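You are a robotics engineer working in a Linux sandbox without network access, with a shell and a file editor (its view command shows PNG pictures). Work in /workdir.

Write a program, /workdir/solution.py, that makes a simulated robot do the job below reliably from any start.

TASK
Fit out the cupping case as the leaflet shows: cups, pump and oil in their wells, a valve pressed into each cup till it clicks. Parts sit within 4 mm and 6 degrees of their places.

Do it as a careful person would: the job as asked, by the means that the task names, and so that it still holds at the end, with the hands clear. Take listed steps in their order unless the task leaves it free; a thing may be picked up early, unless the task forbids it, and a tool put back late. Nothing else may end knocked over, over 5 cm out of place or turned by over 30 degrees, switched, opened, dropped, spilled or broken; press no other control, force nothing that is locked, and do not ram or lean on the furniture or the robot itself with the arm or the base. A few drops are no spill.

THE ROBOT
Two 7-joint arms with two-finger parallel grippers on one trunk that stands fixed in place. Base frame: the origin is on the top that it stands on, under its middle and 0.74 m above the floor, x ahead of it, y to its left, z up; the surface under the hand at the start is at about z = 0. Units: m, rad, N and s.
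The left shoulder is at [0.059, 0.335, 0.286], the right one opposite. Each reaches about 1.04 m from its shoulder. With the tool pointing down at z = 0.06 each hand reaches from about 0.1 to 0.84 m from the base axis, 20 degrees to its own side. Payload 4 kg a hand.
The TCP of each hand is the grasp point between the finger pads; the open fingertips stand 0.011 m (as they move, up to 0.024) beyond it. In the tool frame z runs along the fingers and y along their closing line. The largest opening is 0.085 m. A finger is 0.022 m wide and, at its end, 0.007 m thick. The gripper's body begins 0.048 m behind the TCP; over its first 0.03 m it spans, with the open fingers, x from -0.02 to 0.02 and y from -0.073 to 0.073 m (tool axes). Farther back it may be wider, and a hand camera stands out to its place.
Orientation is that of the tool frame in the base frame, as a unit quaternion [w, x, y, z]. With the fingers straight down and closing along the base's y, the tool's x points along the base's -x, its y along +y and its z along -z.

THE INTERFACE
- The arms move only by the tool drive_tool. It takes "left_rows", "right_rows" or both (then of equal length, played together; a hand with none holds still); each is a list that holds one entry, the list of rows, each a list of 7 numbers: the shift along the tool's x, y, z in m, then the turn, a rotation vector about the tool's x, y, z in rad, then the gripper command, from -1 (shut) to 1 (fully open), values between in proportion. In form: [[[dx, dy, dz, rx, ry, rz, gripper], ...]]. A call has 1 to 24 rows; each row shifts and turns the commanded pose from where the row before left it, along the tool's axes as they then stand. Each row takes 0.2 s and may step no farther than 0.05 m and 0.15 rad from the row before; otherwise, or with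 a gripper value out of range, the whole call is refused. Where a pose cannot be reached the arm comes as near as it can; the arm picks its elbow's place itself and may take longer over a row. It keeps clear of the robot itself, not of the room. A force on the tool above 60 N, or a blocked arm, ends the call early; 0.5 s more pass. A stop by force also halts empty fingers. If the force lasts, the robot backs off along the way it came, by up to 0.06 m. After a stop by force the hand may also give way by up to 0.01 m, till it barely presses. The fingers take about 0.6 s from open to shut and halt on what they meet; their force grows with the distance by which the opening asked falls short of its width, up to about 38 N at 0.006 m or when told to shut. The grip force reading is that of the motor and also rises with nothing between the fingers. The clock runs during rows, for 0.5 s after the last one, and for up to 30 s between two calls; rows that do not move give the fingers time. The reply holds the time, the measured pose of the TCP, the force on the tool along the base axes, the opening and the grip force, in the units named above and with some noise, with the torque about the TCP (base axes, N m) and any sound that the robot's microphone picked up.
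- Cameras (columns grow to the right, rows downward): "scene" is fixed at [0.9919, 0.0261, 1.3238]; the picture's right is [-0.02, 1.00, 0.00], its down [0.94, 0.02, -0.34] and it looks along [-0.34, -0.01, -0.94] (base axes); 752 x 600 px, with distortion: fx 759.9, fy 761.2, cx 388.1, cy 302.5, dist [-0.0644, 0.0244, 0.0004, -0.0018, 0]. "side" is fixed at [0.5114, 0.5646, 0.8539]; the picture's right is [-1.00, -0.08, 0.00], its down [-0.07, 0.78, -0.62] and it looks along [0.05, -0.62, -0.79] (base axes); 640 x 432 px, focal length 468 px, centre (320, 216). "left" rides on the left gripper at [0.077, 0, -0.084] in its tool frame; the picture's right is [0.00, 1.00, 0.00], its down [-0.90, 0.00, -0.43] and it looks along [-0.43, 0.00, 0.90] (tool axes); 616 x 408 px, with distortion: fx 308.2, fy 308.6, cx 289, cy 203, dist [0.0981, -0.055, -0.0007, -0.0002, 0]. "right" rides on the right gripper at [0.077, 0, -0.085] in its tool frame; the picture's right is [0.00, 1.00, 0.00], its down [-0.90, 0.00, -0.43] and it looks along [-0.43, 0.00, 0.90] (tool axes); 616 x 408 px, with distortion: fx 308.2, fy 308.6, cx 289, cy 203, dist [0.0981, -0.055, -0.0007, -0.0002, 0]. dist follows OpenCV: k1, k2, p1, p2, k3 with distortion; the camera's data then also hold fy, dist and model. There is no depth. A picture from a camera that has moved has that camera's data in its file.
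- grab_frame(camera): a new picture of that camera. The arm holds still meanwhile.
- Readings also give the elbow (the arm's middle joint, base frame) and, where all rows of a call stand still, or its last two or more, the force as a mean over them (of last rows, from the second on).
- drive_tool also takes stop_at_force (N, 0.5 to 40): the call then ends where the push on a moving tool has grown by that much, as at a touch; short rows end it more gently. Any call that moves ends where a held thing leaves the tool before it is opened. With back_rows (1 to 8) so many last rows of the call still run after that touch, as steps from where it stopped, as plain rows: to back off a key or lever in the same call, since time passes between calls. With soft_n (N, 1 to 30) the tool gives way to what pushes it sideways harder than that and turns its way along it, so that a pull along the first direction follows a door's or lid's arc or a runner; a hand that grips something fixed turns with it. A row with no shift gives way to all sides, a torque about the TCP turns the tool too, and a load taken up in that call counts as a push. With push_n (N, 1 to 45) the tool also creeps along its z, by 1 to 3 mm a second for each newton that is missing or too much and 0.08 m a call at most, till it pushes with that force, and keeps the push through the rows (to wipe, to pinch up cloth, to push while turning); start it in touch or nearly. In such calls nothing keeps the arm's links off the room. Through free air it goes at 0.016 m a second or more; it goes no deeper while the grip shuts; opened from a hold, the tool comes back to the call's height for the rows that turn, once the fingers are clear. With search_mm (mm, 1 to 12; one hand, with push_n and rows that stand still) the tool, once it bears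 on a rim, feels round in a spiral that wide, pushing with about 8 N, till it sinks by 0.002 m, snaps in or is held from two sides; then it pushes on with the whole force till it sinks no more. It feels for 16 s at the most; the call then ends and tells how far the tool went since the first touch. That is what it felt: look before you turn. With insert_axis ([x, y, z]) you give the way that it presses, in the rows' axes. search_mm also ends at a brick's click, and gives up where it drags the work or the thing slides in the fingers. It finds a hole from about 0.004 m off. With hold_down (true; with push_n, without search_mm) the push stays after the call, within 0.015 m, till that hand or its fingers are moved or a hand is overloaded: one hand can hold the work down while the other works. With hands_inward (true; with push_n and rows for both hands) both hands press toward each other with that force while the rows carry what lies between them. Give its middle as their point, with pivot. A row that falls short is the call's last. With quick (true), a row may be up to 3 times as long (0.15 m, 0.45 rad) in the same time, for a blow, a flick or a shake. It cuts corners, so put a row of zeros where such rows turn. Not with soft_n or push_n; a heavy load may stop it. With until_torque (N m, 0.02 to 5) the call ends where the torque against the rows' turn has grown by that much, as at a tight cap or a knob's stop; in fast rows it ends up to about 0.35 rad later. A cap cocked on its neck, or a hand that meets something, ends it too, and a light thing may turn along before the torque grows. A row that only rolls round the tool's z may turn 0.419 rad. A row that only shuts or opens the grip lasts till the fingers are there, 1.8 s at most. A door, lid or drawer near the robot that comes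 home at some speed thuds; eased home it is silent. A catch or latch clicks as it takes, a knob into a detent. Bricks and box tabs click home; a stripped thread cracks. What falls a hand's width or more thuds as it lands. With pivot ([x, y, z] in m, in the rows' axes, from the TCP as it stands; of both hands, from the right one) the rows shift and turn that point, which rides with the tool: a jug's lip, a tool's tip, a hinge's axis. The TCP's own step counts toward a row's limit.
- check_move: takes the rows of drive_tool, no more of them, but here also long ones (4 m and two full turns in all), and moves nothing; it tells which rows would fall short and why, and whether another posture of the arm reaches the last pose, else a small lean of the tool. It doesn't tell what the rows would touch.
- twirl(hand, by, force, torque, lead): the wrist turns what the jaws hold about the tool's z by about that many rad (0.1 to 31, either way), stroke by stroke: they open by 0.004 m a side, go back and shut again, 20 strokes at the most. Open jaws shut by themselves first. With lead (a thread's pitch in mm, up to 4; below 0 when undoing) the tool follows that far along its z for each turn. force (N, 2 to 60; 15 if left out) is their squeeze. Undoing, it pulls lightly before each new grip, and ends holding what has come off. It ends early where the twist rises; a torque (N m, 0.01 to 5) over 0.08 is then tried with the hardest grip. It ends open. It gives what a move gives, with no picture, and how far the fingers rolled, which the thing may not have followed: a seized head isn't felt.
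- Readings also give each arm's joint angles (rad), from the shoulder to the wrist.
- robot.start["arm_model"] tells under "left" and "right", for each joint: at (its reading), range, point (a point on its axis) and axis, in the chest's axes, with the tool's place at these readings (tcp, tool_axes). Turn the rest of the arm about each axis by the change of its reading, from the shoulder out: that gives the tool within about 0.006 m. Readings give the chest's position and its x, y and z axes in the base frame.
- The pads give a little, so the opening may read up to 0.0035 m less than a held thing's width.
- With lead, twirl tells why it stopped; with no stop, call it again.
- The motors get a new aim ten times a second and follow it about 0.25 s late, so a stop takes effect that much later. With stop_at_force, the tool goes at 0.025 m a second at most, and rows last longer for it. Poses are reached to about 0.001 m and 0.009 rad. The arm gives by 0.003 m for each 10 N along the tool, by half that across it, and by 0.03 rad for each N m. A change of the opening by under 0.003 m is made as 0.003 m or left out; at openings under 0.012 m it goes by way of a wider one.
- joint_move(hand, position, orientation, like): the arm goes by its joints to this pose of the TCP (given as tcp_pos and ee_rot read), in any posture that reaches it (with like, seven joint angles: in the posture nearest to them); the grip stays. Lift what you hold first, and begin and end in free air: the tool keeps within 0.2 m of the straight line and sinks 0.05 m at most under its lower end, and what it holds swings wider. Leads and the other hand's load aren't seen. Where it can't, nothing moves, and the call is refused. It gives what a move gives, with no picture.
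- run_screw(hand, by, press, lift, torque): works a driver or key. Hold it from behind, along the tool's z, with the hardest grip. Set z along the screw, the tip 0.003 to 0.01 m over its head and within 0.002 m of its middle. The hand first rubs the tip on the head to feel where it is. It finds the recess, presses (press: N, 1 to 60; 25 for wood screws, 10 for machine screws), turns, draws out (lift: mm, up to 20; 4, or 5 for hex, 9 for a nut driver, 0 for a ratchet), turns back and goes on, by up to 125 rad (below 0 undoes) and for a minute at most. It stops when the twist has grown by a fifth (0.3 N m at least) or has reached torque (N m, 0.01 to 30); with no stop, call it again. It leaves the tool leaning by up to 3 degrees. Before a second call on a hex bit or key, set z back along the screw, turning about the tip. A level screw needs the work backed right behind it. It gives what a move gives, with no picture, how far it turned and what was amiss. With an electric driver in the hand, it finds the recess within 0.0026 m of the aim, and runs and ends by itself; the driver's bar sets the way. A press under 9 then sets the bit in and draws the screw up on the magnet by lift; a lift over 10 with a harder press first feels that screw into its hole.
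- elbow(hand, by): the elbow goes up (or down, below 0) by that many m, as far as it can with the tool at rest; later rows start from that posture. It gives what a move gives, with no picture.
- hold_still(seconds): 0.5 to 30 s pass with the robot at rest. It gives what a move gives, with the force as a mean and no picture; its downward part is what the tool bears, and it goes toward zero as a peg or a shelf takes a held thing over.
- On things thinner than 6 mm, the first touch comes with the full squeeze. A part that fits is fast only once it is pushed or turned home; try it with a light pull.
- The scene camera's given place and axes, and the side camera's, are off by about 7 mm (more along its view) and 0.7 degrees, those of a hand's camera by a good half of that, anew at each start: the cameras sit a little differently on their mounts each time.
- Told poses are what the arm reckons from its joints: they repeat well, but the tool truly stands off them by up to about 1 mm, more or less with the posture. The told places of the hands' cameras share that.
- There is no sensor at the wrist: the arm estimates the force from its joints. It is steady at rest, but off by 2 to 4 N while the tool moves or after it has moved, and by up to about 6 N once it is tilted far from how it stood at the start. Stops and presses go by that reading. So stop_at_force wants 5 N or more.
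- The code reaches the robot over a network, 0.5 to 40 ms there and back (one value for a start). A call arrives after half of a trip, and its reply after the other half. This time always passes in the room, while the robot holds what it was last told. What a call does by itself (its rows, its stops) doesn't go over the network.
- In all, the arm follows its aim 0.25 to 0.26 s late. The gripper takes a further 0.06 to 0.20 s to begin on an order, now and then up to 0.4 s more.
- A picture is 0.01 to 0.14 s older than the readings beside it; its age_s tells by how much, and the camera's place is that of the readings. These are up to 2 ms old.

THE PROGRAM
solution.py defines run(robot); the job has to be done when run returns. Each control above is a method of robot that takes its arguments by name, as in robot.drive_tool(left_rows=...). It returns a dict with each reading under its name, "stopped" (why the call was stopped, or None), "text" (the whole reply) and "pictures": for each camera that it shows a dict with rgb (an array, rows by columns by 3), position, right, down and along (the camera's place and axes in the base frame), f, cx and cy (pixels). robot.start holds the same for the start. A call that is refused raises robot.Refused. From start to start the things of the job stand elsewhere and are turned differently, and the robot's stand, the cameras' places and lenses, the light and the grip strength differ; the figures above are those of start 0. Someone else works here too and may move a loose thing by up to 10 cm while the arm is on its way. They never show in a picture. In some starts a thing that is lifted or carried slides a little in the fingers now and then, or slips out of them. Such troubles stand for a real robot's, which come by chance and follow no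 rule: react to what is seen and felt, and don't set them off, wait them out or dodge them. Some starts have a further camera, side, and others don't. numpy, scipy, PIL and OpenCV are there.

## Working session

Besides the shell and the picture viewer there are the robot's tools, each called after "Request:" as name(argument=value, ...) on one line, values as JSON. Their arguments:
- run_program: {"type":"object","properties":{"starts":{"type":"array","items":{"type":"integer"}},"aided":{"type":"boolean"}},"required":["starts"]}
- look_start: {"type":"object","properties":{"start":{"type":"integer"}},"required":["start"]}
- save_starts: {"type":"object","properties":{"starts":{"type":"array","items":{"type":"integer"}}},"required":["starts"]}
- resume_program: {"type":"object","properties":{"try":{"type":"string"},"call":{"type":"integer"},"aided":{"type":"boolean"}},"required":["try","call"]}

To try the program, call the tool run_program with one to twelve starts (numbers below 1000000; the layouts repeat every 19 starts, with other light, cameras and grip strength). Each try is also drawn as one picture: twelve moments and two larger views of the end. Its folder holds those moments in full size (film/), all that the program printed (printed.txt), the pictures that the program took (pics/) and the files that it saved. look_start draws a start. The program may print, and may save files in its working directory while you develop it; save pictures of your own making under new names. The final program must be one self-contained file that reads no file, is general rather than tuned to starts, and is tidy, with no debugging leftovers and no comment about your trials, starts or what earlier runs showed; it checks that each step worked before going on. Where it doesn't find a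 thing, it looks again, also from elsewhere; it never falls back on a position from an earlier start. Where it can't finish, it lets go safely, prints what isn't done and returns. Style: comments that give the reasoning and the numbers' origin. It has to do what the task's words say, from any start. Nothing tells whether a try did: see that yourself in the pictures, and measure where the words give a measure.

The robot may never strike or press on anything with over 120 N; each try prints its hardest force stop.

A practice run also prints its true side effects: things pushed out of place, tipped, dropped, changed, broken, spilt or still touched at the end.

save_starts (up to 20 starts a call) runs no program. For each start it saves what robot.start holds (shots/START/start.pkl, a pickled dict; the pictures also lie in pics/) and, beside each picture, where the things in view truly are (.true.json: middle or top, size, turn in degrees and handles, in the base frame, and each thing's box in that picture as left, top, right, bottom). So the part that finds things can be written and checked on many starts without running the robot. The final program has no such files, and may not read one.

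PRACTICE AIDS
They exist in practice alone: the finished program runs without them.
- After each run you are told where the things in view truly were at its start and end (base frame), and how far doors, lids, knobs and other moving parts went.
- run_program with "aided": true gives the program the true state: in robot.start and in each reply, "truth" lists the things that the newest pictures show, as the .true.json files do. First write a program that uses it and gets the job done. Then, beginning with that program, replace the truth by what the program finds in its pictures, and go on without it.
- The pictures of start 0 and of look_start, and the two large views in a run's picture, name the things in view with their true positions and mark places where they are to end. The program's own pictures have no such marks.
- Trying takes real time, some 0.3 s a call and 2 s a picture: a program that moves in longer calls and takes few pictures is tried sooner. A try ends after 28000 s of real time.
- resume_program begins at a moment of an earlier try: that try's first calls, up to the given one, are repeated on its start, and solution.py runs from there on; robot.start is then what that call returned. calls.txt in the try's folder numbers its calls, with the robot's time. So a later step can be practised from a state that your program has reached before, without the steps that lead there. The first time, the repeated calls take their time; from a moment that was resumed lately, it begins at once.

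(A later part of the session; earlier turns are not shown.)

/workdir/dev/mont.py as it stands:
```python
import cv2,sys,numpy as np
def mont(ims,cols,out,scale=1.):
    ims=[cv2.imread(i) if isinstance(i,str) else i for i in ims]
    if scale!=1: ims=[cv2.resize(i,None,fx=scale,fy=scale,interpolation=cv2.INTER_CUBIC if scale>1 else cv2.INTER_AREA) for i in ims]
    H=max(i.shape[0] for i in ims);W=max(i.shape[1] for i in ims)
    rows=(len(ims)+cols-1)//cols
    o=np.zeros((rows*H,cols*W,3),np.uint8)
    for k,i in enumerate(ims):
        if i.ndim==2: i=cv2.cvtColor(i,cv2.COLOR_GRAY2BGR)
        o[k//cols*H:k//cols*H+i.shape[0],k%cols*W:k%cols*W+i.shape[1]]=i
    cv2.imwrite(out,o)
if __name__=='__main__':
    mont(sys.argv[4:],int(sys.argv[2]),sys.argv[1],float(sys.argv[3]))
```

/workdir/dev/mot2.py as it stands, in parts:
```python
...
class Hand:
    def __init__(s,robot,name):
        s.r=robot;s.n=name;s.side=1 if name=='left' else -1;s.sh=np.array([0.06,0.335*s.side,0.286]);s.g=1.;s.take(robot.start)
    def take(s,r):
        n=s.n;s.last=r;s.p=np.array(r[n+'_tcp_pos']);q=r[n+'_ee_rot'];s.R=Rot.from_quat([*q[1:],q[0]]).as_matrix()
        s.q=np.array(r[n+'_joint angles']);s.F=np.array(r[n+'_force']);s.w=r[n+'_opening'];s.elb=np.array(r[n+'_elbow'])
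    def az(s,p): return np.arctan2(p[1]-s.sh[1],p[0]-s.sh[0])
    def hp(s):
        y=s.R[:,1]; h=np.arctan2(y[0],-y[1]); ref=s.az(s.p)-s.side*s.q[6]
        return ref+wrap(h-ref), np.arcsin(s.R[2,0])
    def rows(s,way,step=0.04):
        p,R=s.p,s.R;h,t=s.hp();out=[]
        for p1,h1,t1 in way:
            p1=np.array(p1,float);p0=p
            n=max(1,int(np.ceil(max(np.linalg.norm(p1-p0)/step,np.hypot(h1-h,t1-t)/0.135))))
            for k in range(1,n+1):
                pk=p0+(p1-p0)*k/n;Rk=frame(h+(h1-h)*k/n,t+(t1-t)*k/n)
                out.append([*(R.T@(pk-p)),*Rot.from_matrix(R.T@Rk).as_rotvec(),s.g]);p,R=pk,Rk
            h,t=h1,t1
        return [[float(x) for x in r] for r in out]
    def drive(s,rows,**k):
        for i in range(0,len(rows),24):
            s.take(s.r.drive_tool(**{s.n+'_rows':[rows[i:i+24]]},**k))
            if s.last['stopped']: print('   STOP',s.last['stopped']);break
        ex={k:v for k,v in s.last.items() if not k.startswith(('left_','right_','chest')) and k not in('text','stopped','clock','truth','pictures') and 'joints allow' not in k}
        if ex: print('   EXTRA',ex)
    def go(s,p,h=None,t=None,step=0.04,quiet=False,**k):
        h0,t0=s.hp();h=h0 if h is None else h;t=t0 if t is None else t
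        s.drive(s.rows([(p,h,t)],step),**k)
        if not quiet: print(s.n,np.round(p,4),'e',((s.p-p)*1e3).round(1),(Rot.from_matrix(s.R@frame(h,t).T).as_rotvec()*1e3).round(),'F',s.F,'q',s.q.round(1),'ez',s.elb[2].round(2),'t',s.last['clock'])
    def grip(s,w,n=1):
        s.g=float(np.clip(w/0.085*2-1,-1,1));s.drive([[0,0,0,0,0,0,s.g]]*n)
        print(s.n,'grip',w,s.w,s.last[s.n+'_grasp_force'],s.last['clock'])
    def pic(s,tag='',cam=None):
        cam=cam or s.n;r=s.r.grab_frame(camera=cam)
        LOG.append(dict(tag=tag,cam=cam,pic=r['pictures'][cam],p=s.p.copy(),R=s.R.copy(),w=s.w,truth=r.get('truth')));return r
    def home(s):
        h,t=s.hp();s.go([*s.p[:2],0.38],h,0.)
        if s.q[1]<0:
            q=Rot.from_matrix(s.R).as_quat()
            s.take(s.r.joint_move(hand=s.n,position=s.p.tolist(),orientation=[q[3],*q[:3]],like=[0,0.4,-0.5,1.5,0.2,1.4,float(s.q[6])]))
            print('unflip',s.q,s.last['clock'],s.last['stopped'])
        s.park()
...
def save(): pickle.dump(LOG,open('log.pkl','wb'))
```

Request:
run_program(starts=[2], aided=true)

```text
start 2: the program ran to its end; ended at 158 s after 138 calls; force stops 0; side effects: none; picture: runs/007_start2/film.png
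truly, at the start (base frame, m): cupping case middle [0.473, -0.087, 0.011], turned 87.0 degrees; large vacuum cup middle [0.405, -0.37, 0.033], turned 61.0 degrees; large vacuum cup middle [0.574, -0.462, 0.033], turned 83.0 degrees; medium vacuum cup middle [0.415, -0.443, 0.033], turned 83.0 degrees; medium vacuum cup middle [0.504, -0.373, 0.033], turned 83.0 degrees; small vacuum cup middle [0.495, -0.452, 0.033], turned 83.0 degrees; small vacuum cup middle [0.584, -0.383, 0.033], turned 83.0 degrees; hand pump middle [0.414, 0.218, 0.017], turned -170.0 degrees; glide oil bottle middle [0.421, 0.166, 0.042], turned 81.0 degrees; cup valve middle [0.578, 0.161, 0.018], turned 100.0 degrees; cup valve middle [0.534, 0.154, 0.018], turned 100.0 degrees; cup valve middle [0.57, 0.21, 0.018], turned 100.0 degrees; cup valve middle [0.525, 0.203, 0.018], turned 100.0 degrees; cup valve middle [0.561, 0.26, 0.018], turned 100.0 degrees; cup valve middle [0.517, 0.252, 0.018], turned 100.0 degrees; valve tray middle [0.471, 0.194, 0.007], turned 100.0 degrees
truly, at the end (base frame, m): cupping case middle [0.473, -0.087, 0.011], turned 87.0 degrees; large vacuum cup middle [0.403, -0.178, 0.038], turned 61.0 degrees; large vacuum cup middle [0.574, -0.462, 0.033], turned 83.0 degrees; medium vacuum cup middle [0.415, -0.443, 0.033], turned 83.0 degrees; medium vacuum cup middle [0.482, -0.104, 0.038], turned 83.0 degrees; small vacuum cup middle [0.495, -0.452, 0.033], turned 83.0 degrees; small vacuum cup middle [0.484, -0.032, 0.038], turned 82.0 degrees; hand pump middle [0.414, 0.218, 0.017], turned -170.0 degrees; glide oil bottle middle [0.421, 0.165, 0.042], turned 81.0 degrees; cup valve middle [0.48, -0.104, 0.076], turned 99.0 degrees; cup valve middle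 [0.534, 0.153, 0.018], turned 100.0 degrees; cup valve middle [0.57, 0.21, 0.018], turned 100.0 degrees; cup valve middle [0.525, 0.203, 0.018], turned 100.0 degrees; cup valve middle [0.561, 0.259, 0.018], turned 100.0 degrees; cup valve middle [0.517, 0.252, 0.018], turned 100.0 degrees; leaflet middle [0.182, 0.004, 0.133], turned 93.0 degrees
```

```bash
cd /workdir; d=$(ls -d runs/* | tail -1); echo $d; tail -n +26 $d/out.txt | sed -e 's/ q \[.*ez [0-9.]*//' | tr -s ' ' | cut -c1-250
```

```text
runs/007_start2
right [ 0.4025 -0.1772 0.12 ] e [0.6 0.3 0.2] [0. 0. 0.] F [-0.7 0.6 -0.2] t 91.4
right [ 0.4025 -0.1772 0.068 ] e [-0.8 -0.1 -1. ] [0. 0. 0.] F [0. 1.1 1. ] t 92.4
 TRUE large vacuum cup [0.402, -0.178, 0.057] 0 [0.028, 0.086]
 STOP stopped in row 6 (right hand): the force on the tool changed by as much as was asked; the commanded pose now lies on the row's line, as far along as the tool got
 EXTRA {'stopped in row 6 (right hand)': "the force on the tool changed by as much as was asked; the commanded pose now lies on the row's line, as far along as the tool got"}
right [ 0.4025 -0.1772 0.04 ] e [0.4 0.2 7.8] [0. 0. 0.] F [1.6 1.9 1.2] t 94.3
 TRUE large vacuum cup [0.403, -0.178, 0.038] 0 [0.009, 0.067]
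right grip 0.068 0.0687 0.1 95.2
right [ 0.4025 -0.1772 0.12 ] e [-0.4 -0.2 0.5] [ 0. -4. 0.] F [ 0. 0.7 -0.2] t 96.1
 TRUE large vacuum cup [0.403, -0.178, 0.038] 0 [0.009, 0.067]
right [ 0.584 -0.383 0.12 ] e [ 0.2 -1. -0.7] [4. 2. 0.] F [0.8 2.7 0.5] t 98.1
right grip 0.054000000000000006 0.0537 0.0 99.0
right [ 0.584 -0.383 0.043] e [0.5 0. 0.2] [ 2. 2. -2.] F [-0.6 2.9 0.5] t 100.0
right grip 0.031000000000000003 0.0337 19.4 101.5
right [ 0.584 -0.383 0.12 ] e [-1.1 -0.6 0.1] [ 2. 4. -2.] F [1.5 1.7 1.4] t 102.5
right [ 0.4841 -0.0312 0.12 ] e [-0.2 -0.2 0.7] [ 0. -6. 4.] F [ 0.7 0.6 -0.3] t 105.0
right [ 0.4841 -0.0312 0.068 ] e [-0.6 0.2 -0.4] [ 2. -6. 6.] F [-0.1 3. 0.6] t 106.0
 TRUE small vacuum cup [0.484, -0.031, 0.058] 1 [0.028, 0.087]
 STOP stopped in row 6 (right hand): the force on the tool changed by as much as was asked; the commanded pose now lies on the row's line, as far along as the tool got
 EXTRA {'stopped in row 6 (right hand)': "the force on the tool changed by as much as was asked; the commanded pose now lies on the row's line, as far along as the tool got"}
right [ 0.4841 -0.0312 0.04 ] e [-0.4 0.8 8. ] [ 4. 4. -4.] F [-0.3 1.1 0.1] t 107.8
 TRUE small vacuum cup [0.484, -0.031, 0.038] 0 [0.009, 0.067]
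right grip 0.05 0.05 0.1 109.0
right [ 0.4841 -0.0312 0.12 ] e [0.7 1.2 1.1] [-4. -2. 4.] F [-0.8 1.7 0. ] t 110.0
 TRUE small vacuum cup [0.483, -0.032, 0.038] 0 [0.009, 0.067]
right [ 0.504 -0.373 0.12 ] e [-2.5 -1.2 -1. ] [ 8. 2. -4.] F [0. 1.6 0.1] t 112.4
right grip 0.063 0.0629 0.0 113.3
right [ 0.504 -0.373 0.043] e [ 0.1 0.4 -0.2] [ 6. 2. -4.] F [-0.7 2.3 0.6] t 114.3
right grip 0.039999999999999994 0.0428 19.2 116.0
right [ 0.504 -0.373 0.12 ] e [0. 0. 0.5] [0. 0. 2.] F [ 1.6 2. -0.6] t 117.1
right [ 0.4804 -0.1031 0.12 ] e [-0.5 0.5 -1. ] [-4. 0. 2.] F [ 0.5 1.3 -0.6] t 119.1
right [ 0.4804 -0.1031 0.068 ] e [-0.1 -0.3 0. ] [-2. 0. 4.] F [0.4 1.5 0. ] t 120.2
 TRUE medium vacuum cup [0.481, -0.104, 0.058] 0 [0.029, 0.087]
 STOP stopped in row 6 (right hand): the force on the tool changed by as much as was asked; the commanded pose now lies on the row's line, as far along as the tool got
 EXTRA {'stopped in row 6 (right hand)': "the force on the tool changed by as much as was asked; the commanded pose now lies on the row's line, as far along as the tool got"}
right [ 0.4804 -0.1031 0.04 ] e [0. 0.2 8.1] [ 8. 0. -6.] F [2.3 1.2 1.4] t 122.0
 TRUE medium vacuum cup [0.481, -0.103, 0.038] 0 [0.009, 0.067]
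right grip 0.059 0.0588 0.2 123.0
right [ 0.4804 -0.1031 0.12 ] e [-0.4 -0. 0.7] [-6. -6. 2.] F [ 0.2 1.8 -0.5] t 123.9
 TRUE medium vacuum cup [0.481, -0.103, 0.038] 0 [0.009, 0.067]
right [ 0.48 -0.1031 0.36 ] e [ 0.6 -0.1 0.1] [ 4. -0. 0.] F [ 1.6 1.7 -1.6] t 125.8
right [ 0.42 -0.45 0.36] e [-0.1 -1.2 0.1] [ 2. 2. -4.] F [ 0.5 3. -0.5] t 128.1
left [0.578 0.161 0.2 ] e [-0.6 0.1 -0.7] [2. 4. 2.] F [-0.4 -0.6 1.8] t 131.4
left grip 0.035 0.0347 0.0 133.5
left [0.578 0.161 0.08 ] e [ 0.7 -0.7 0.2] [2. 2. 2.] F [-1.2 0.3 0.3] t 134.6
left [0.578 0.161 0.04 ] e [-0.6 0.1 -0.4] [-6. -4. -8.] F [-0.4 -0.2 2.2] t 135.7
left grip 0.009 0.015 19.7 137.3
left [0.578 0.161 0.045] e [ 0.2 -0.3 0.2] [4. 4. 2.] F [-0.7 0.1 1.1] t 138.0
left [0.578 0.161 0.13 ] e [-0.3 1. 0.4] [ 2. -2. 2.] F [ 0.2 -1.2 0.2] t 139.2
 TRUE cup valve [0.578, 0.162, 0.109] 1 [0.096, 0.122]
left [ 0.4804 -0.1031 0.13 ] e [-0.3 -0. 0.6] [-4. -2. 6.] F [ 0. -0.1 1.1] t 141.3
left [ 0.4804 -0.1031 0.108 ] e [-0.3 0.3 0.6] [-2. 2. -8.] F [-0.4 -1.2 2.2] t 142.2
 TRUE cup valve [0.48, -0.103, 0.087] 1 [0.074, 0.1]
left [ 0.4804 -0.1031 0.1066] e [ 0.2 0.2 -0.8] [0. 4. 4.] F [-1.7 -1.3 3.3] t 143.2
left [ 0.4804 -0.1031 0.1038] e [ 0.5 -0.4 -0.4] [-2. -6. -6.] F [-0.6 -0.3 2.9] t 144.2
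left [ 0.4804 -0.1031 0.1014] e [-1.1 -0.3 0.8] [10. 2. 2.] F [-0.1 -1. 3.3] t 145.1
left [ 0.4804 -0.1031 0.1002] e [ 0.3 -0.1 1.4] [-8. 2. 0.] F [-0.2 -1. 4.2] t 146.1
 TRUE cup valve [0.481, -0.104, 0.08] 4 [0.067, 0.094]
left [ 0.4804 -0.1031 0.0996] e [ 0.4 -0.2 1.2] [-2. 2. 2.] F [-0.8 -0.9 7.3] t 147.0
left [ 0.4804 -0.1031 0.0988] e [ 0.2 -0.3 1.6] [ 2. -6. 2.] F [-0.6 -1. 8.5] t 147.9
left [ 0.4804 -0.1031 0.0984] e [ 0.2 -0.2 1.6] [-2. 0. -6.] F [-1.4 0.1 11.8] t 148.9
left [ 0.4804 -0.1031 0.098 ] e [ 0. -0.3 1.6] [ 0. -6. 4.] F [-2.6 -0.1 14.2] t 149.8
 TRUE cup valve [0.481, -0.104, 0.078] 4 [0.065, 0.092]
left [ 0.4804 -0.1031 0.0976] e [ 0.2 -0.3 1.8] [-4. 4. 2.] F [-3.2 0.3 16.2] t 150.7
left [ 0.4804 -0.1031 0.0974] e [ 0.3 -0.3 0.8] [-4. -6. -8.] F [-2. -0.4 16.1] t 151.7
left [ 0.4804 -0.1031 0.0962] e [ 0.9 -0.6 1.1] [4. 4. 2.] F [-1.3 -0.7 18.8] t 152.6
left [ 0.4804 -0.1031 0.0953] e [ 0.6 -0.5 0.8] [-4. -6. 4.] F [-1.3 -1.6 19.7] t 153.5
 TRUE cup valve [0.481, -0.104, 0.077] 3 [0.064, 0.09]
left [ 0.4804 -0.1031 0.0941] e [ 0.2 -0.3 0.4] [ 0. -4. -4.] F [ 0.3 -3. 19.1] t 154.5
left [ 0.4804 -0.1031 0.0925] e [-0.3 -0.2 0.9] [-2. 2. 4.] F [ 0.5 -3.6 19.6] t 155.4
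left grip 0.03 0.0299 0.1 157.2
left [ 0.4804 -0.1031 0.12 ] e [ -2.9 4.4 -13.3] [ 8. 10. -4.] F [-0.6 -0.9 0.6] t 157.9
 TRUE cup valve [0.48, -0.104, 0.076] 8 [0.062, 0.091]
 TRUE medium vacuum cup [0.482, -0.104, 0.038] 0 [0.009, 0.067]
```

```bash
cd /workdir; cat > dev/lg.py <<'E'
import pickle,cv2,numpy as np,sys
sys.path.insert(0,'/workdir/dev')
from mont import mont
def load(d): return pickle.load(open(d+'/log.pkl','rb'))
def bgr(e): return e['pic']['rgb'][...,::-1].copy()
E
python3 - <<'E'
import sys; sys.path.insert(0,'dev')
from lg import *
L=load('runs/007_start2')
V=[e for e in L if e['tag'].startswith('v')]
print([e['tag'] for e in V])
mont([bgr(e)[150:400,190:390] for e in V],5,'v/a.png',1.6)
mont([bgr(e) for e in L if e['tag']=='things'][2:]+[bgr(e) for e in L if e['tag']=='over'][1:],3,'v/b.png',0.9)
E
```

```text
['vhover', 'varound', 'vgrasped', 'vheld', 'vover', 'vover', 'vdown', 'vdown', 'vdown', 'vdone']
```

View /workdir/v/a.png

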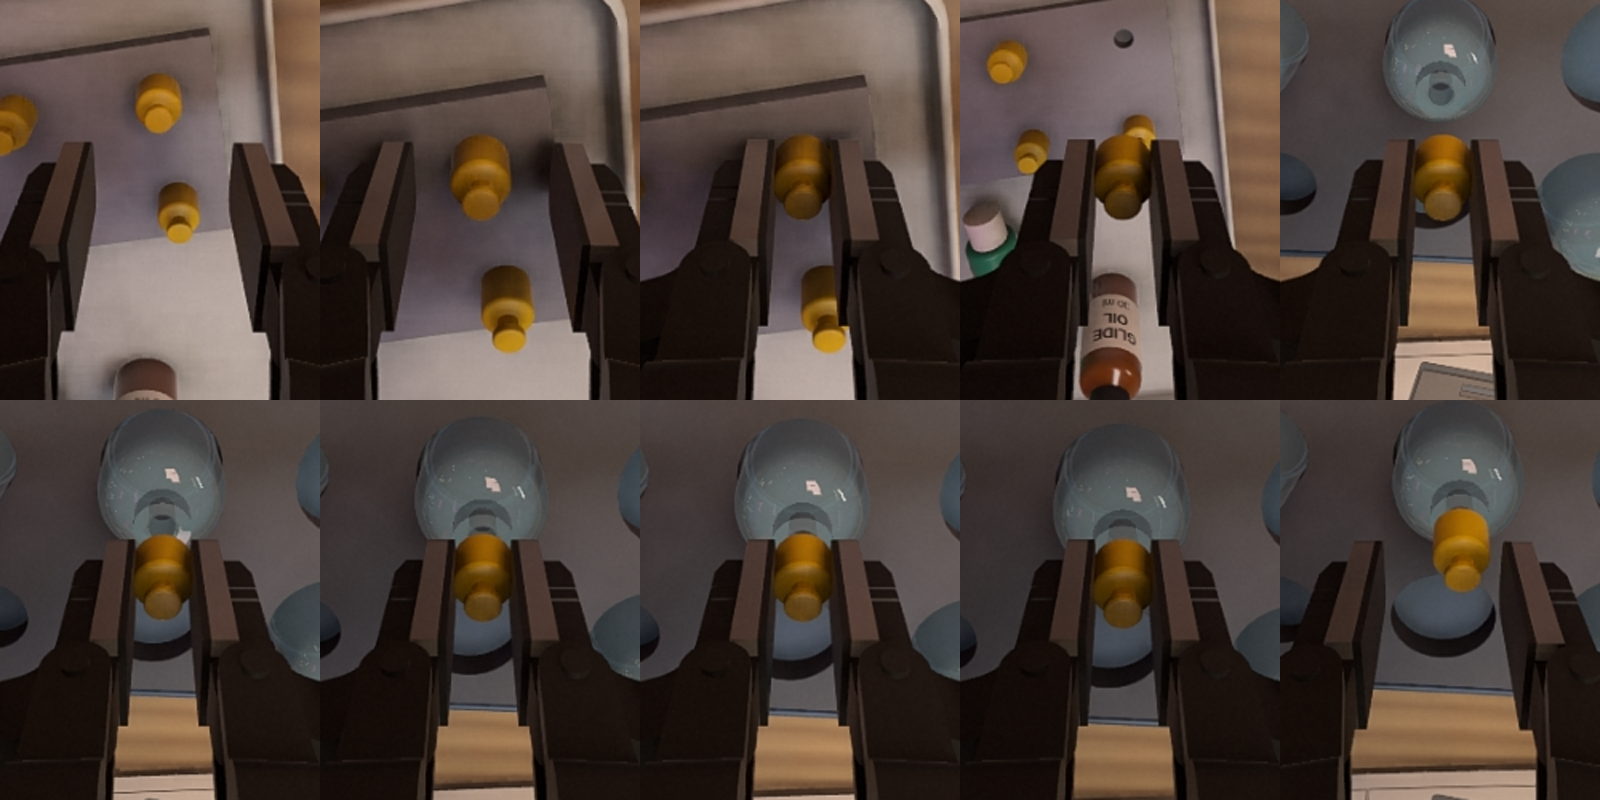

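View /workdir/v/b.png

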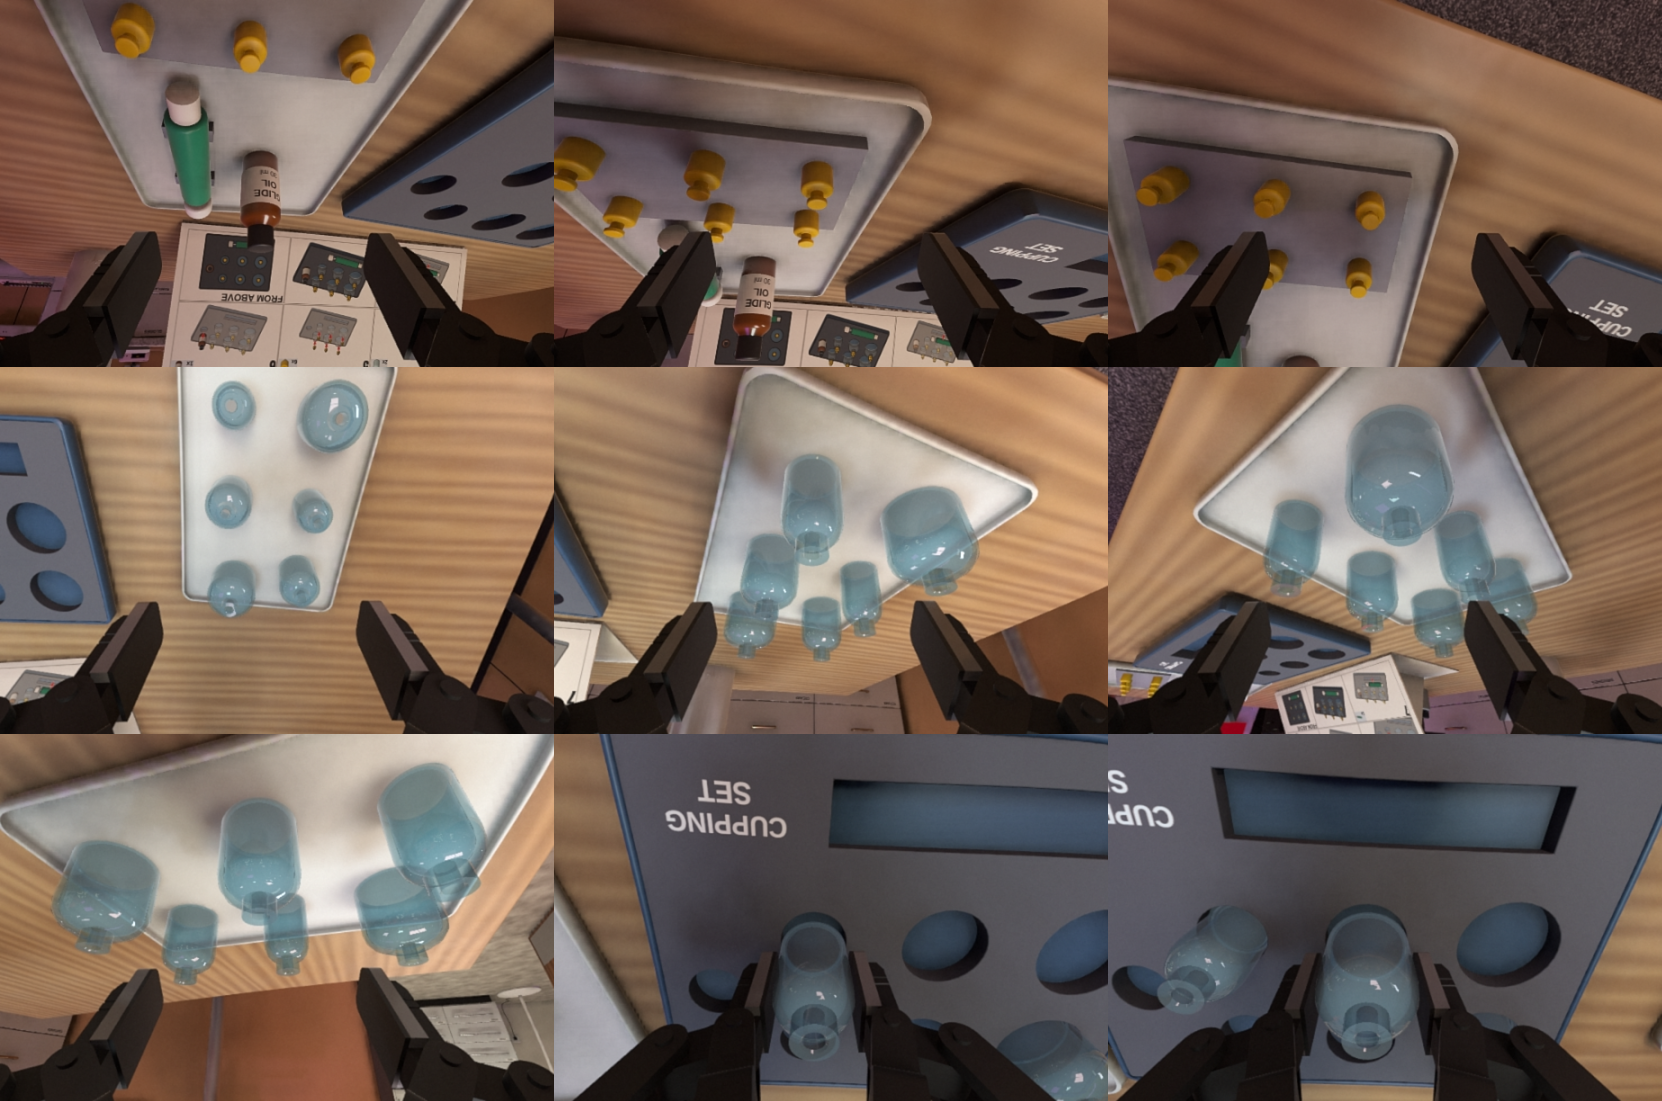

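```bash
cd /workdir; grep -n -E ' 13[0-9]\.[0-9] s' runs/007_start2/calls.txt | tr '\n' ';'; python3 - <<'E'
s=open('dev/mot2.py').read()
s=s.replace("s.g=1.;s.take(robot.start)","s.take(robot.start);s.g=s.w/0.085*2-1 if s.w<0.084 else 1.;s.sync()")
s=s.replace("    def az(s,p)","    def sync(s): s.cp,s.cR=s.p.copy(),s.R.copy()\n    def az(s,p)")
s=s.replace("p,R=s.p,s.R;h,t=s.hp();out=[]","p,R=s.cp,s.cR;h,t=s.hp();out=[]")
s=s.replace("            if s.last['stopped']: print('   STOP',s.last['stopped']);break","            for r in rows[i:i+24]: s.cp=s.cp+s.cR@r[:3];s.cR=s.cR@Rot.from_rotvec(r[3:6]).as_matrix()\n            if s.last['stopped'] or 'push_n' in k: s.sync()\n            if s.last['stopped']: break")
s=s.replace("print('unflip'","s.sync();print('unflip'")
open('dev/mot2.py','w').write(s)
E
cat dev/mot2.py > solution.py; cat >> solution.py <<'E'
import sys
def things(H,key): return [t for t in H.last['truth'] if key in t['name']]
def show(H,key,p):
    t=min(things(H,key),key=lambda t:np.hypot(*(np.array(t['centre'][:2])-p[:2])));print('   TRUE',t['name'],t['centre'],t['tilt'],t['foot_top_z'])
def run(robot):
    sys.stdout=open('out.txt','w')
    L,R=Hand(robot,'left'),Hand(robot,'right')
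    cx,cy,a=0.4737,-0.0867,np.radians(87.05)
    W=lambda x,y:np.array([cx+x*np.cos(a)-y*np.sin(a),cy+x*np.sin(a)+y*np.cos(a)])
    def fetch(v,z,w):
        L.go([*L.p[:2],0.13],0,0,quiet=True);L.go([*v,0.13],0,0,quiet=True);L.grip(0.03);L.go([*v,z],0,0);L.grip(w,3);L.go([*v,0.13],0,0);L.pic('vheld');show(L,'cup valve',np.array(v))
    # A: full grip, stepwise
    fetch((0.578,0.161),0.039,0)
    w=np.array([0.481,-0.1035]);L.go([*w,0.13],0,0);L.go([*w,0.104],0,0)
    for k in range(12):
        L.go([*w,L.cp[2]-0.002],0,0,step=0.002);show(L,'cup valve',w)
        if L.F[2]>35: break
    L.grip(0.03);L.go([*w,0.12],0,0);L.pic('vdone');show(L,'cup valve',w);show(L,'vacuum',w)
    # B: search
    fetch((0.534,0.154),0.039,0)
    w=np.array([0.403+0.002,-0.178]);L.go([*w,0.13],0,0);L.go([*w,0.104],0,0)
    L.drive([[0,0,0,0,0,0,L.g]]*3,push_n=20,search_mm=4);print(L.p,L.F,L.last['clock']);show(L,'cup valve',w);L.pic('vB')
    L.grip(0.03);L.go([*L.p[:2],0.12],0,0);L.pic('vdone');show(L,'cup valve',w);show(L,'vacuum',w)
    # press with shut fingers
    L.grip(0.0);w=np.array([0.403,-0.178]);L.go([*w,0.118],0,0)
    for k in range(12):
        L.go([*w,L.cp[2]-0.002],0,0,step=0.002);show(L,'cup valve',w)
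        if L.F[2]>38: break
    L.go([*w,0.13],0,0);L.pic('vdone');show(L,'cup valve',w)
    save();sys.stdout.flush()
E
```

```text
104:104 131.4 s drive_tool;105:105 133.5 s drive_tool;106:106 134.6 s drive_tool;107:107 134.6 s grab_frame;108:108 135.7 s drive_tool;109:109 135.7 s grab_frame;110:110 137.3 s drive_tool;111:111 137.3 s grab_frame;112:112 138.0 s drive_tool;113:113 139.2 s drive_tool;114:114 139.2 s grab_frame;
```

Request:
resume_program(try="007_start2", call=104, aided=true)

```text
start 2: the program ran to its end; ended at 195 s after 54 calls; force stops 0; side effects: none; picture: runs/008_start2/film.png
truly, at the start (base frame, m): cupping case middle [0.473, -0.087, 0.011], turned 87.0 degrees; large vacuum cup middle [0.405, -0.37, 0.033], turned 61.0 degrees; large vacuum cup middle [0.574, -0.462, 0.033], turned 83.0 degrees; medium vacuum cup middle [0.415, -0.443, 0.033], turned 83.0 degrees; medium vacuum cup middle [0.504, -0.373, 0.033], turned 83.0 degrees; small vacuum cup middle [0.495, -0.452, 0.033], turned 83.0 degrees; small vacuum cup middle [0.584, -0.383, 0.033], turned 83.0 degrees; hand pump middle [0.414, 0.218, 0.017], turned -170.0 degrees; glide oil bottle middle [0.421, 0.166, 0.042], turned 81.0 degrees; cup valve middle [0.578, 0.161, 0.018], turned 100.0 degrees; cup valve middle [0.534, 0.154, 0.018], turned 100.0 degrees; cup valve middle [0.57, 0.21, 0.018], turned 100.0 degrees; cup valve middle [0.525, 0.203, 0.018], turned 100.0 degrees; cup valve middle [0.561, 0.26, 0.018], turned 100.0 degrees; cup valve middle [0.517, 0.252, 0.018], turned 100.0 degrees; valve tray middle [0.471, 0.194, 0.007], turned 100.0 degrees
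truly, at the end (base frame, m): cupping case middle [0.473, -0.087, 0.011], turned 87.0 degrees; large vacuum cup middle [0.403, -0.178, 0.038], turned 72.0 degrees; large vacuum cup middle [0.574, -0.462, 0.033], turned 83.0 degrees; medium vacuum cup middle [0.415, -0.443, 0.033], turned 83.0 degrees; medium vacuum cup middle [0.481, -0.104, 0.038], turned 82.0 degrees; small vacuum cup middle [0.495, -0.452, 0.033], turned 83.0 degrees; small vacuum cup middle [0.484, -0.032, 0.038], turned 82.0 degrees; hand pump middle [0.414, 0.218, 0.017], turned -171.0 degrees; glide oil bottle middle [0.42, 0.166, 0.042], turned 81.0 degrees; cup valve middle [0.481, -0.104, 0.073], turned 100.0 degrees; cup valve middle [0.403, -0.178, 0.073], turned 100.0 degrees; cup valve middle [0.569, 0.21, 0.018], turned 99.0 degrees; cup valve middle [0.525, 0.202, 0.018], turned 99.0 degrees; cup valve middle [0.561, 0.259, 0.018], turned 99.0 degrees; cup valve middle [0.516, 0.252, 0.018], turned 99.0 degrees; leaflet middle [0.182, 0.004, 0.133], turned 93.0 degrees
```

```bash
cd /workdir; d=$(ls -d runs/* | tail -1); echo $d; cat $d/out.txt | sed -e 's/ q \[.*ez [0-9.]*//' | tr -s ' ' | sed -z 's/\n TRUE cup valve/ V/g' | cut -c1-350
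```

```text
runs/008_start2
left grip 0.03 0.0296 0.0 135.2
left [0.578 0.161 0.039] e [ 0.1 -0.2 -0.8] [ 4. 4. -6.] F [1.2 0.2 1.5] t 136.4
left grip 0 0.015 33.6 138.0
left [0.578 0.161 0.13 ] e [-0.3 -1. 0.1] [ 0. -2. -6.] F [ 1.3 -0.6 0.9] t 139.2 V [0.577, 0.16, 0.109] 0 [0.096, 0.122]
left [ 0.481 -0.1035 0.13 ] e [-1.4 0.1 -1.1] [ 2. -2. -4.] F [-0.1 0.2 0.8] t 141.4
left [ 0.481 -0.1035 0.104 ] e [-1.1 -0.8 0.3] [-2. -2. -6.] F [-0.6 -1. 2. ] t 142.1
left [ 0.481 -0.1035 0.102 ] e [-1.1 -0.5 -0.4] [ 0. -2. -6.] F [-1.2 -1.2 3. ] t 143.1 V [0.479, -0.104, 0.08] 0 [0.067, 0.093]
left [ 0.481 -0.1035 0.1 ] e [-0.8 -0.6 0.8] [ 0. -2. -6.] F [-0.9 -1.3 4.3] t 144.0 V [0.48, -0.104, 0.079] 0 [0.066, 0.092]
left [ 0.481 -0.1035 0.098 ] e [-0.5 -0.6 1.8] [-2. -4. -6.] F [-0.2 -1.5 6.5] t 144.9 V [0.48, -0.104, 0.079] 3 [0.065, 0.092]
left [ 0.481 -0.1035 0.096 ] e [-0.5 -0.6 3.8] [-2. -6. -4.] F [-0.9 -0.6 9.6] t 145.8 V [0.48, -0.104, 0.079] 3 [0.065, 0.092]
left [ 0.481 -0.1035 0.094 ] e [-0.5 -0.6 5.7] [-2. -6. -4.] F [-1.7 0.2 12.4] t 146.8 V [0.48, -0.104, 0.079] 3 [0.065, 0.092]
left [ 0.481 -0.1035 0.092 ] e [-0.4 -0.7 7.4] [-2. -6. -4.] F [-2.5 1. 15.3] t 147.7 V [0.48, -0.104, 0.078] 3 [0.065, 0.092]
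left [ 0.481 -0.1035 0.09 ] e [-0.3 -0.5 9.5] [-2. -6. -6.] F [-2.8 1.6 16.7] t 148.6 V [0.48, -0.104, 0.078] 3 [0.065, 0.091]
left [ 0.481 -0.1035 0.088 ] e [-0.3 -0.9 10.5] [-2. -6. -4.] F [-3.1 1.8 19.6] t 149.6 V [0.48, -0.105, 0.077] 3 [0.064, 0.09]
left [ 0.481 -0.1035 0.086 ] e [-0.2 -0.9 12.2] [-2. -6. -6.] F [-3.5 2.3 21.4] t 150.5 V [0.48, -0.105, 0.077] 3 [0.063, 0.09]
left [ 0.481 -0.1035 0.084 ] e [-0.3 -0.6 13.3] [-4. -8. -6.] F [-4.6 1.9 24.1] t 151.4 V [0.48, -0.105, 0.076] 3 [0.063, 0.089]
 EXTRA {'heard': 'snap'}
left [ 0.481 -0.1035 0.082 ] e [ 0.5 -0.7 12.3] [-2. -6. -6.] F [-3.3 2.7 21.3] t 152.3 V [0.481, -0.105, 0.073] 1 [0.06, 0.086]
left [ 0.481 -0.1035 0.08 ] e [ 0.6 -0.7 14.2] [-4. -6. -4.] F [-3.3 3.1 24.3] t 153.3 V [0.481, -0.105, 0.073] 1 [0.06, 0.086]
left grip 0.03 0.0296 0.1 154.9
left [ 0.481 -0.1035 0.12 ] e [-1.1 -0.3 -0.7] [-2. -6. -4.] F [ 1. -1. 1.6] t 155.9 V [0.481, -0.104, 0.073] 0 [0.06, 0.086]
 TRUE medium vacuum cup [0.481, -0.104, 0.038] 0 [0.009, 0.067]
left grip 0.03 0.0296 0.1 159.3
left [0.534 0.154 0.039] e [-0.1 -1.1 -0.6] [ 0. 0. -6.] F [-0.3 0.1 3.3] t 160.4
left grip 0 0.015 33.5 162.1
left [0.534 0.154 0.13 ] e [-0.3 -0.1 0.3] [ 0. -2. -6.] F [ 0. 0.6 -0.3] t 163.4 V [0.533, 0.153, 0.109] 0 [0.096, 0.122]
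left [ 0.405 -0.178 0.13 ] e [-1.9 0.3 0.1] [-4. 0. -4.] F [-0.3 -0.7 1.4] t 165.9
left [ 0.405 -0.178 0.104] e [-1.6 0.6 -0.4] [-4. -2. -4.] F [ 0.3 -1.6 1.8] t 166.8
 EXTRA {'the left tool went since the first touch': [0.0005, -0.0009, -0.0055], 'heard': 'snap', 'stopped in row 3 (left hand)': 'it sank and bears again, or is held from two sides; the commanded pose is now the measured one'}
[ 0.4038 -0.1784 0.0943] [-0.4 -1.1 3.8] 179.7 V [0.403, -0.179, 0.073] 0 [0.06, 0.086]
left grip 0.03 0.0296 0.1 180.7
left [ 0.4038 -0.1783 0.12 ] e [ 0.2 -0.2 -0.4] [-2. 0. 0.] F [-0.9 -1.2 2.6] t 181.4 V [0.403, -0.179, 0.073] 0 [0.06, 0.086]
 TRUE large vacuum cup [0.403, -0.179, 0.038] 0 [0.009, 0.067]
left grip 0.0 0.0 27.0 182.5
left [ 0.403 -0.178 0.118] e [-0.1 -0.5 -0.2] [-2. 0. 0.] F [-0.6 -1.9 2.8] t 183.3
left [ 0.403 -0.178 0.116] e [ 0.2 -0.4 -0.7] [-2. 0. 0.] F [-0.7 -1.5 3. ] t 184.2 V [0.403, -0.179, 0.073] 0 [0.06, 0.086]
left [ 0.403 -0.178 0.114] e [ 0.1 -0.6 -0.5] [-2. 2. 0.] F [ 0. -1.5 2.5] t 185.1 V [0.403, -0.179, 0.073] 0 [0.06, 0.086]
left [ 0.403 -0.178 0.112] e [ 0.1 -0.5 -0.8] [-2. 0. 0.] F [-0.5 -1. 2.8] t 186.1 V [0.403, -0.179, 0.073] 0 [0.06, 0.086]
left [ 0.403 -0.178 0.11 ] e [ 0.3 -0.6 0.1] [-2. 0. 0.] F [-0.8 -0.8 2.7] t 187.0 V [0.403, -0.179, 0.073] 0 [0.06, 0.086]
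left [ 0.403 -0.178 0.108] e [ 0.4 -0.7 1.9] [-6. 0. 0.] F [-1.3 -1.2 5.6] t 187.9 V [0.403, -0.179, 0.073] 0 [0.06, 0.086]
left [ 0.403 -0.178 0.106] e [ 0.4 -0.7 3.8] [-6. 0. 0.] F [-2.1 0.1 8.6] t 188.8 V [0.403, -0.179, 0.073] 0 [0.06, 0.086]
left [ 0.403 -0.178 0.104] e [ 0.5 -0.8 5.8] [-6. -2. 0.] F [-2.7 1.1 11.5] t 189.8 V [0.403, -0.179, 0.073] 0 [0.06, 0.086]
left [ 0.403 -0.178 0.102] e [ 0.5 -0.9 7.8] [-6. -2. 0.] F [-3.5 2.2 14.6] t 190.7 V [0.403, -0.179, 0.073] 0 [0.06, 0.086]
left [ 0.403 -0.178 0.1 ] e [ 0.6 -1.1 9.7] [-8. -2. 0.] F [-4.1 3.2 17.4] t 191.6 V [0.403, -0.179, 0.073] 0 [0.06, 0.086]
left [ 0.403 -0.178 0.098] e [ 0.7 -1.3 11.8] [-6. -2. 0.] F [-4.9 4.3 20.4] t 192.6 V [0.404, -0.179, 0.073] 1 [0.06, 0.086]
left [ 0.403 -0.178 0.096] e [ 0.5 -1.3 13.7] [-6. -4. 2.] F [-4.5 5.1 23.3] t 193.5 V [0.403, -0.179, 0.073] 1 [0.06, 0.086]
left [ 0.403 -0.178 0.094] e [ 1.1 -2.2 15.6] [-10. -6. 0.] F [-4.1 4.4 25.4] t 194.4 V [0.404, -0.179, 0.073] 4 [0.059, 0.087]
left [ 0.403 -0.178 0.13 ] e [ 0.2 0.4 -0.2] [-2. 0. 0.] F [-0.2 -0.4 0.9] t 195.1 V [0.403, -0.178, 0.073] 1 [0.06, 0.086]
```

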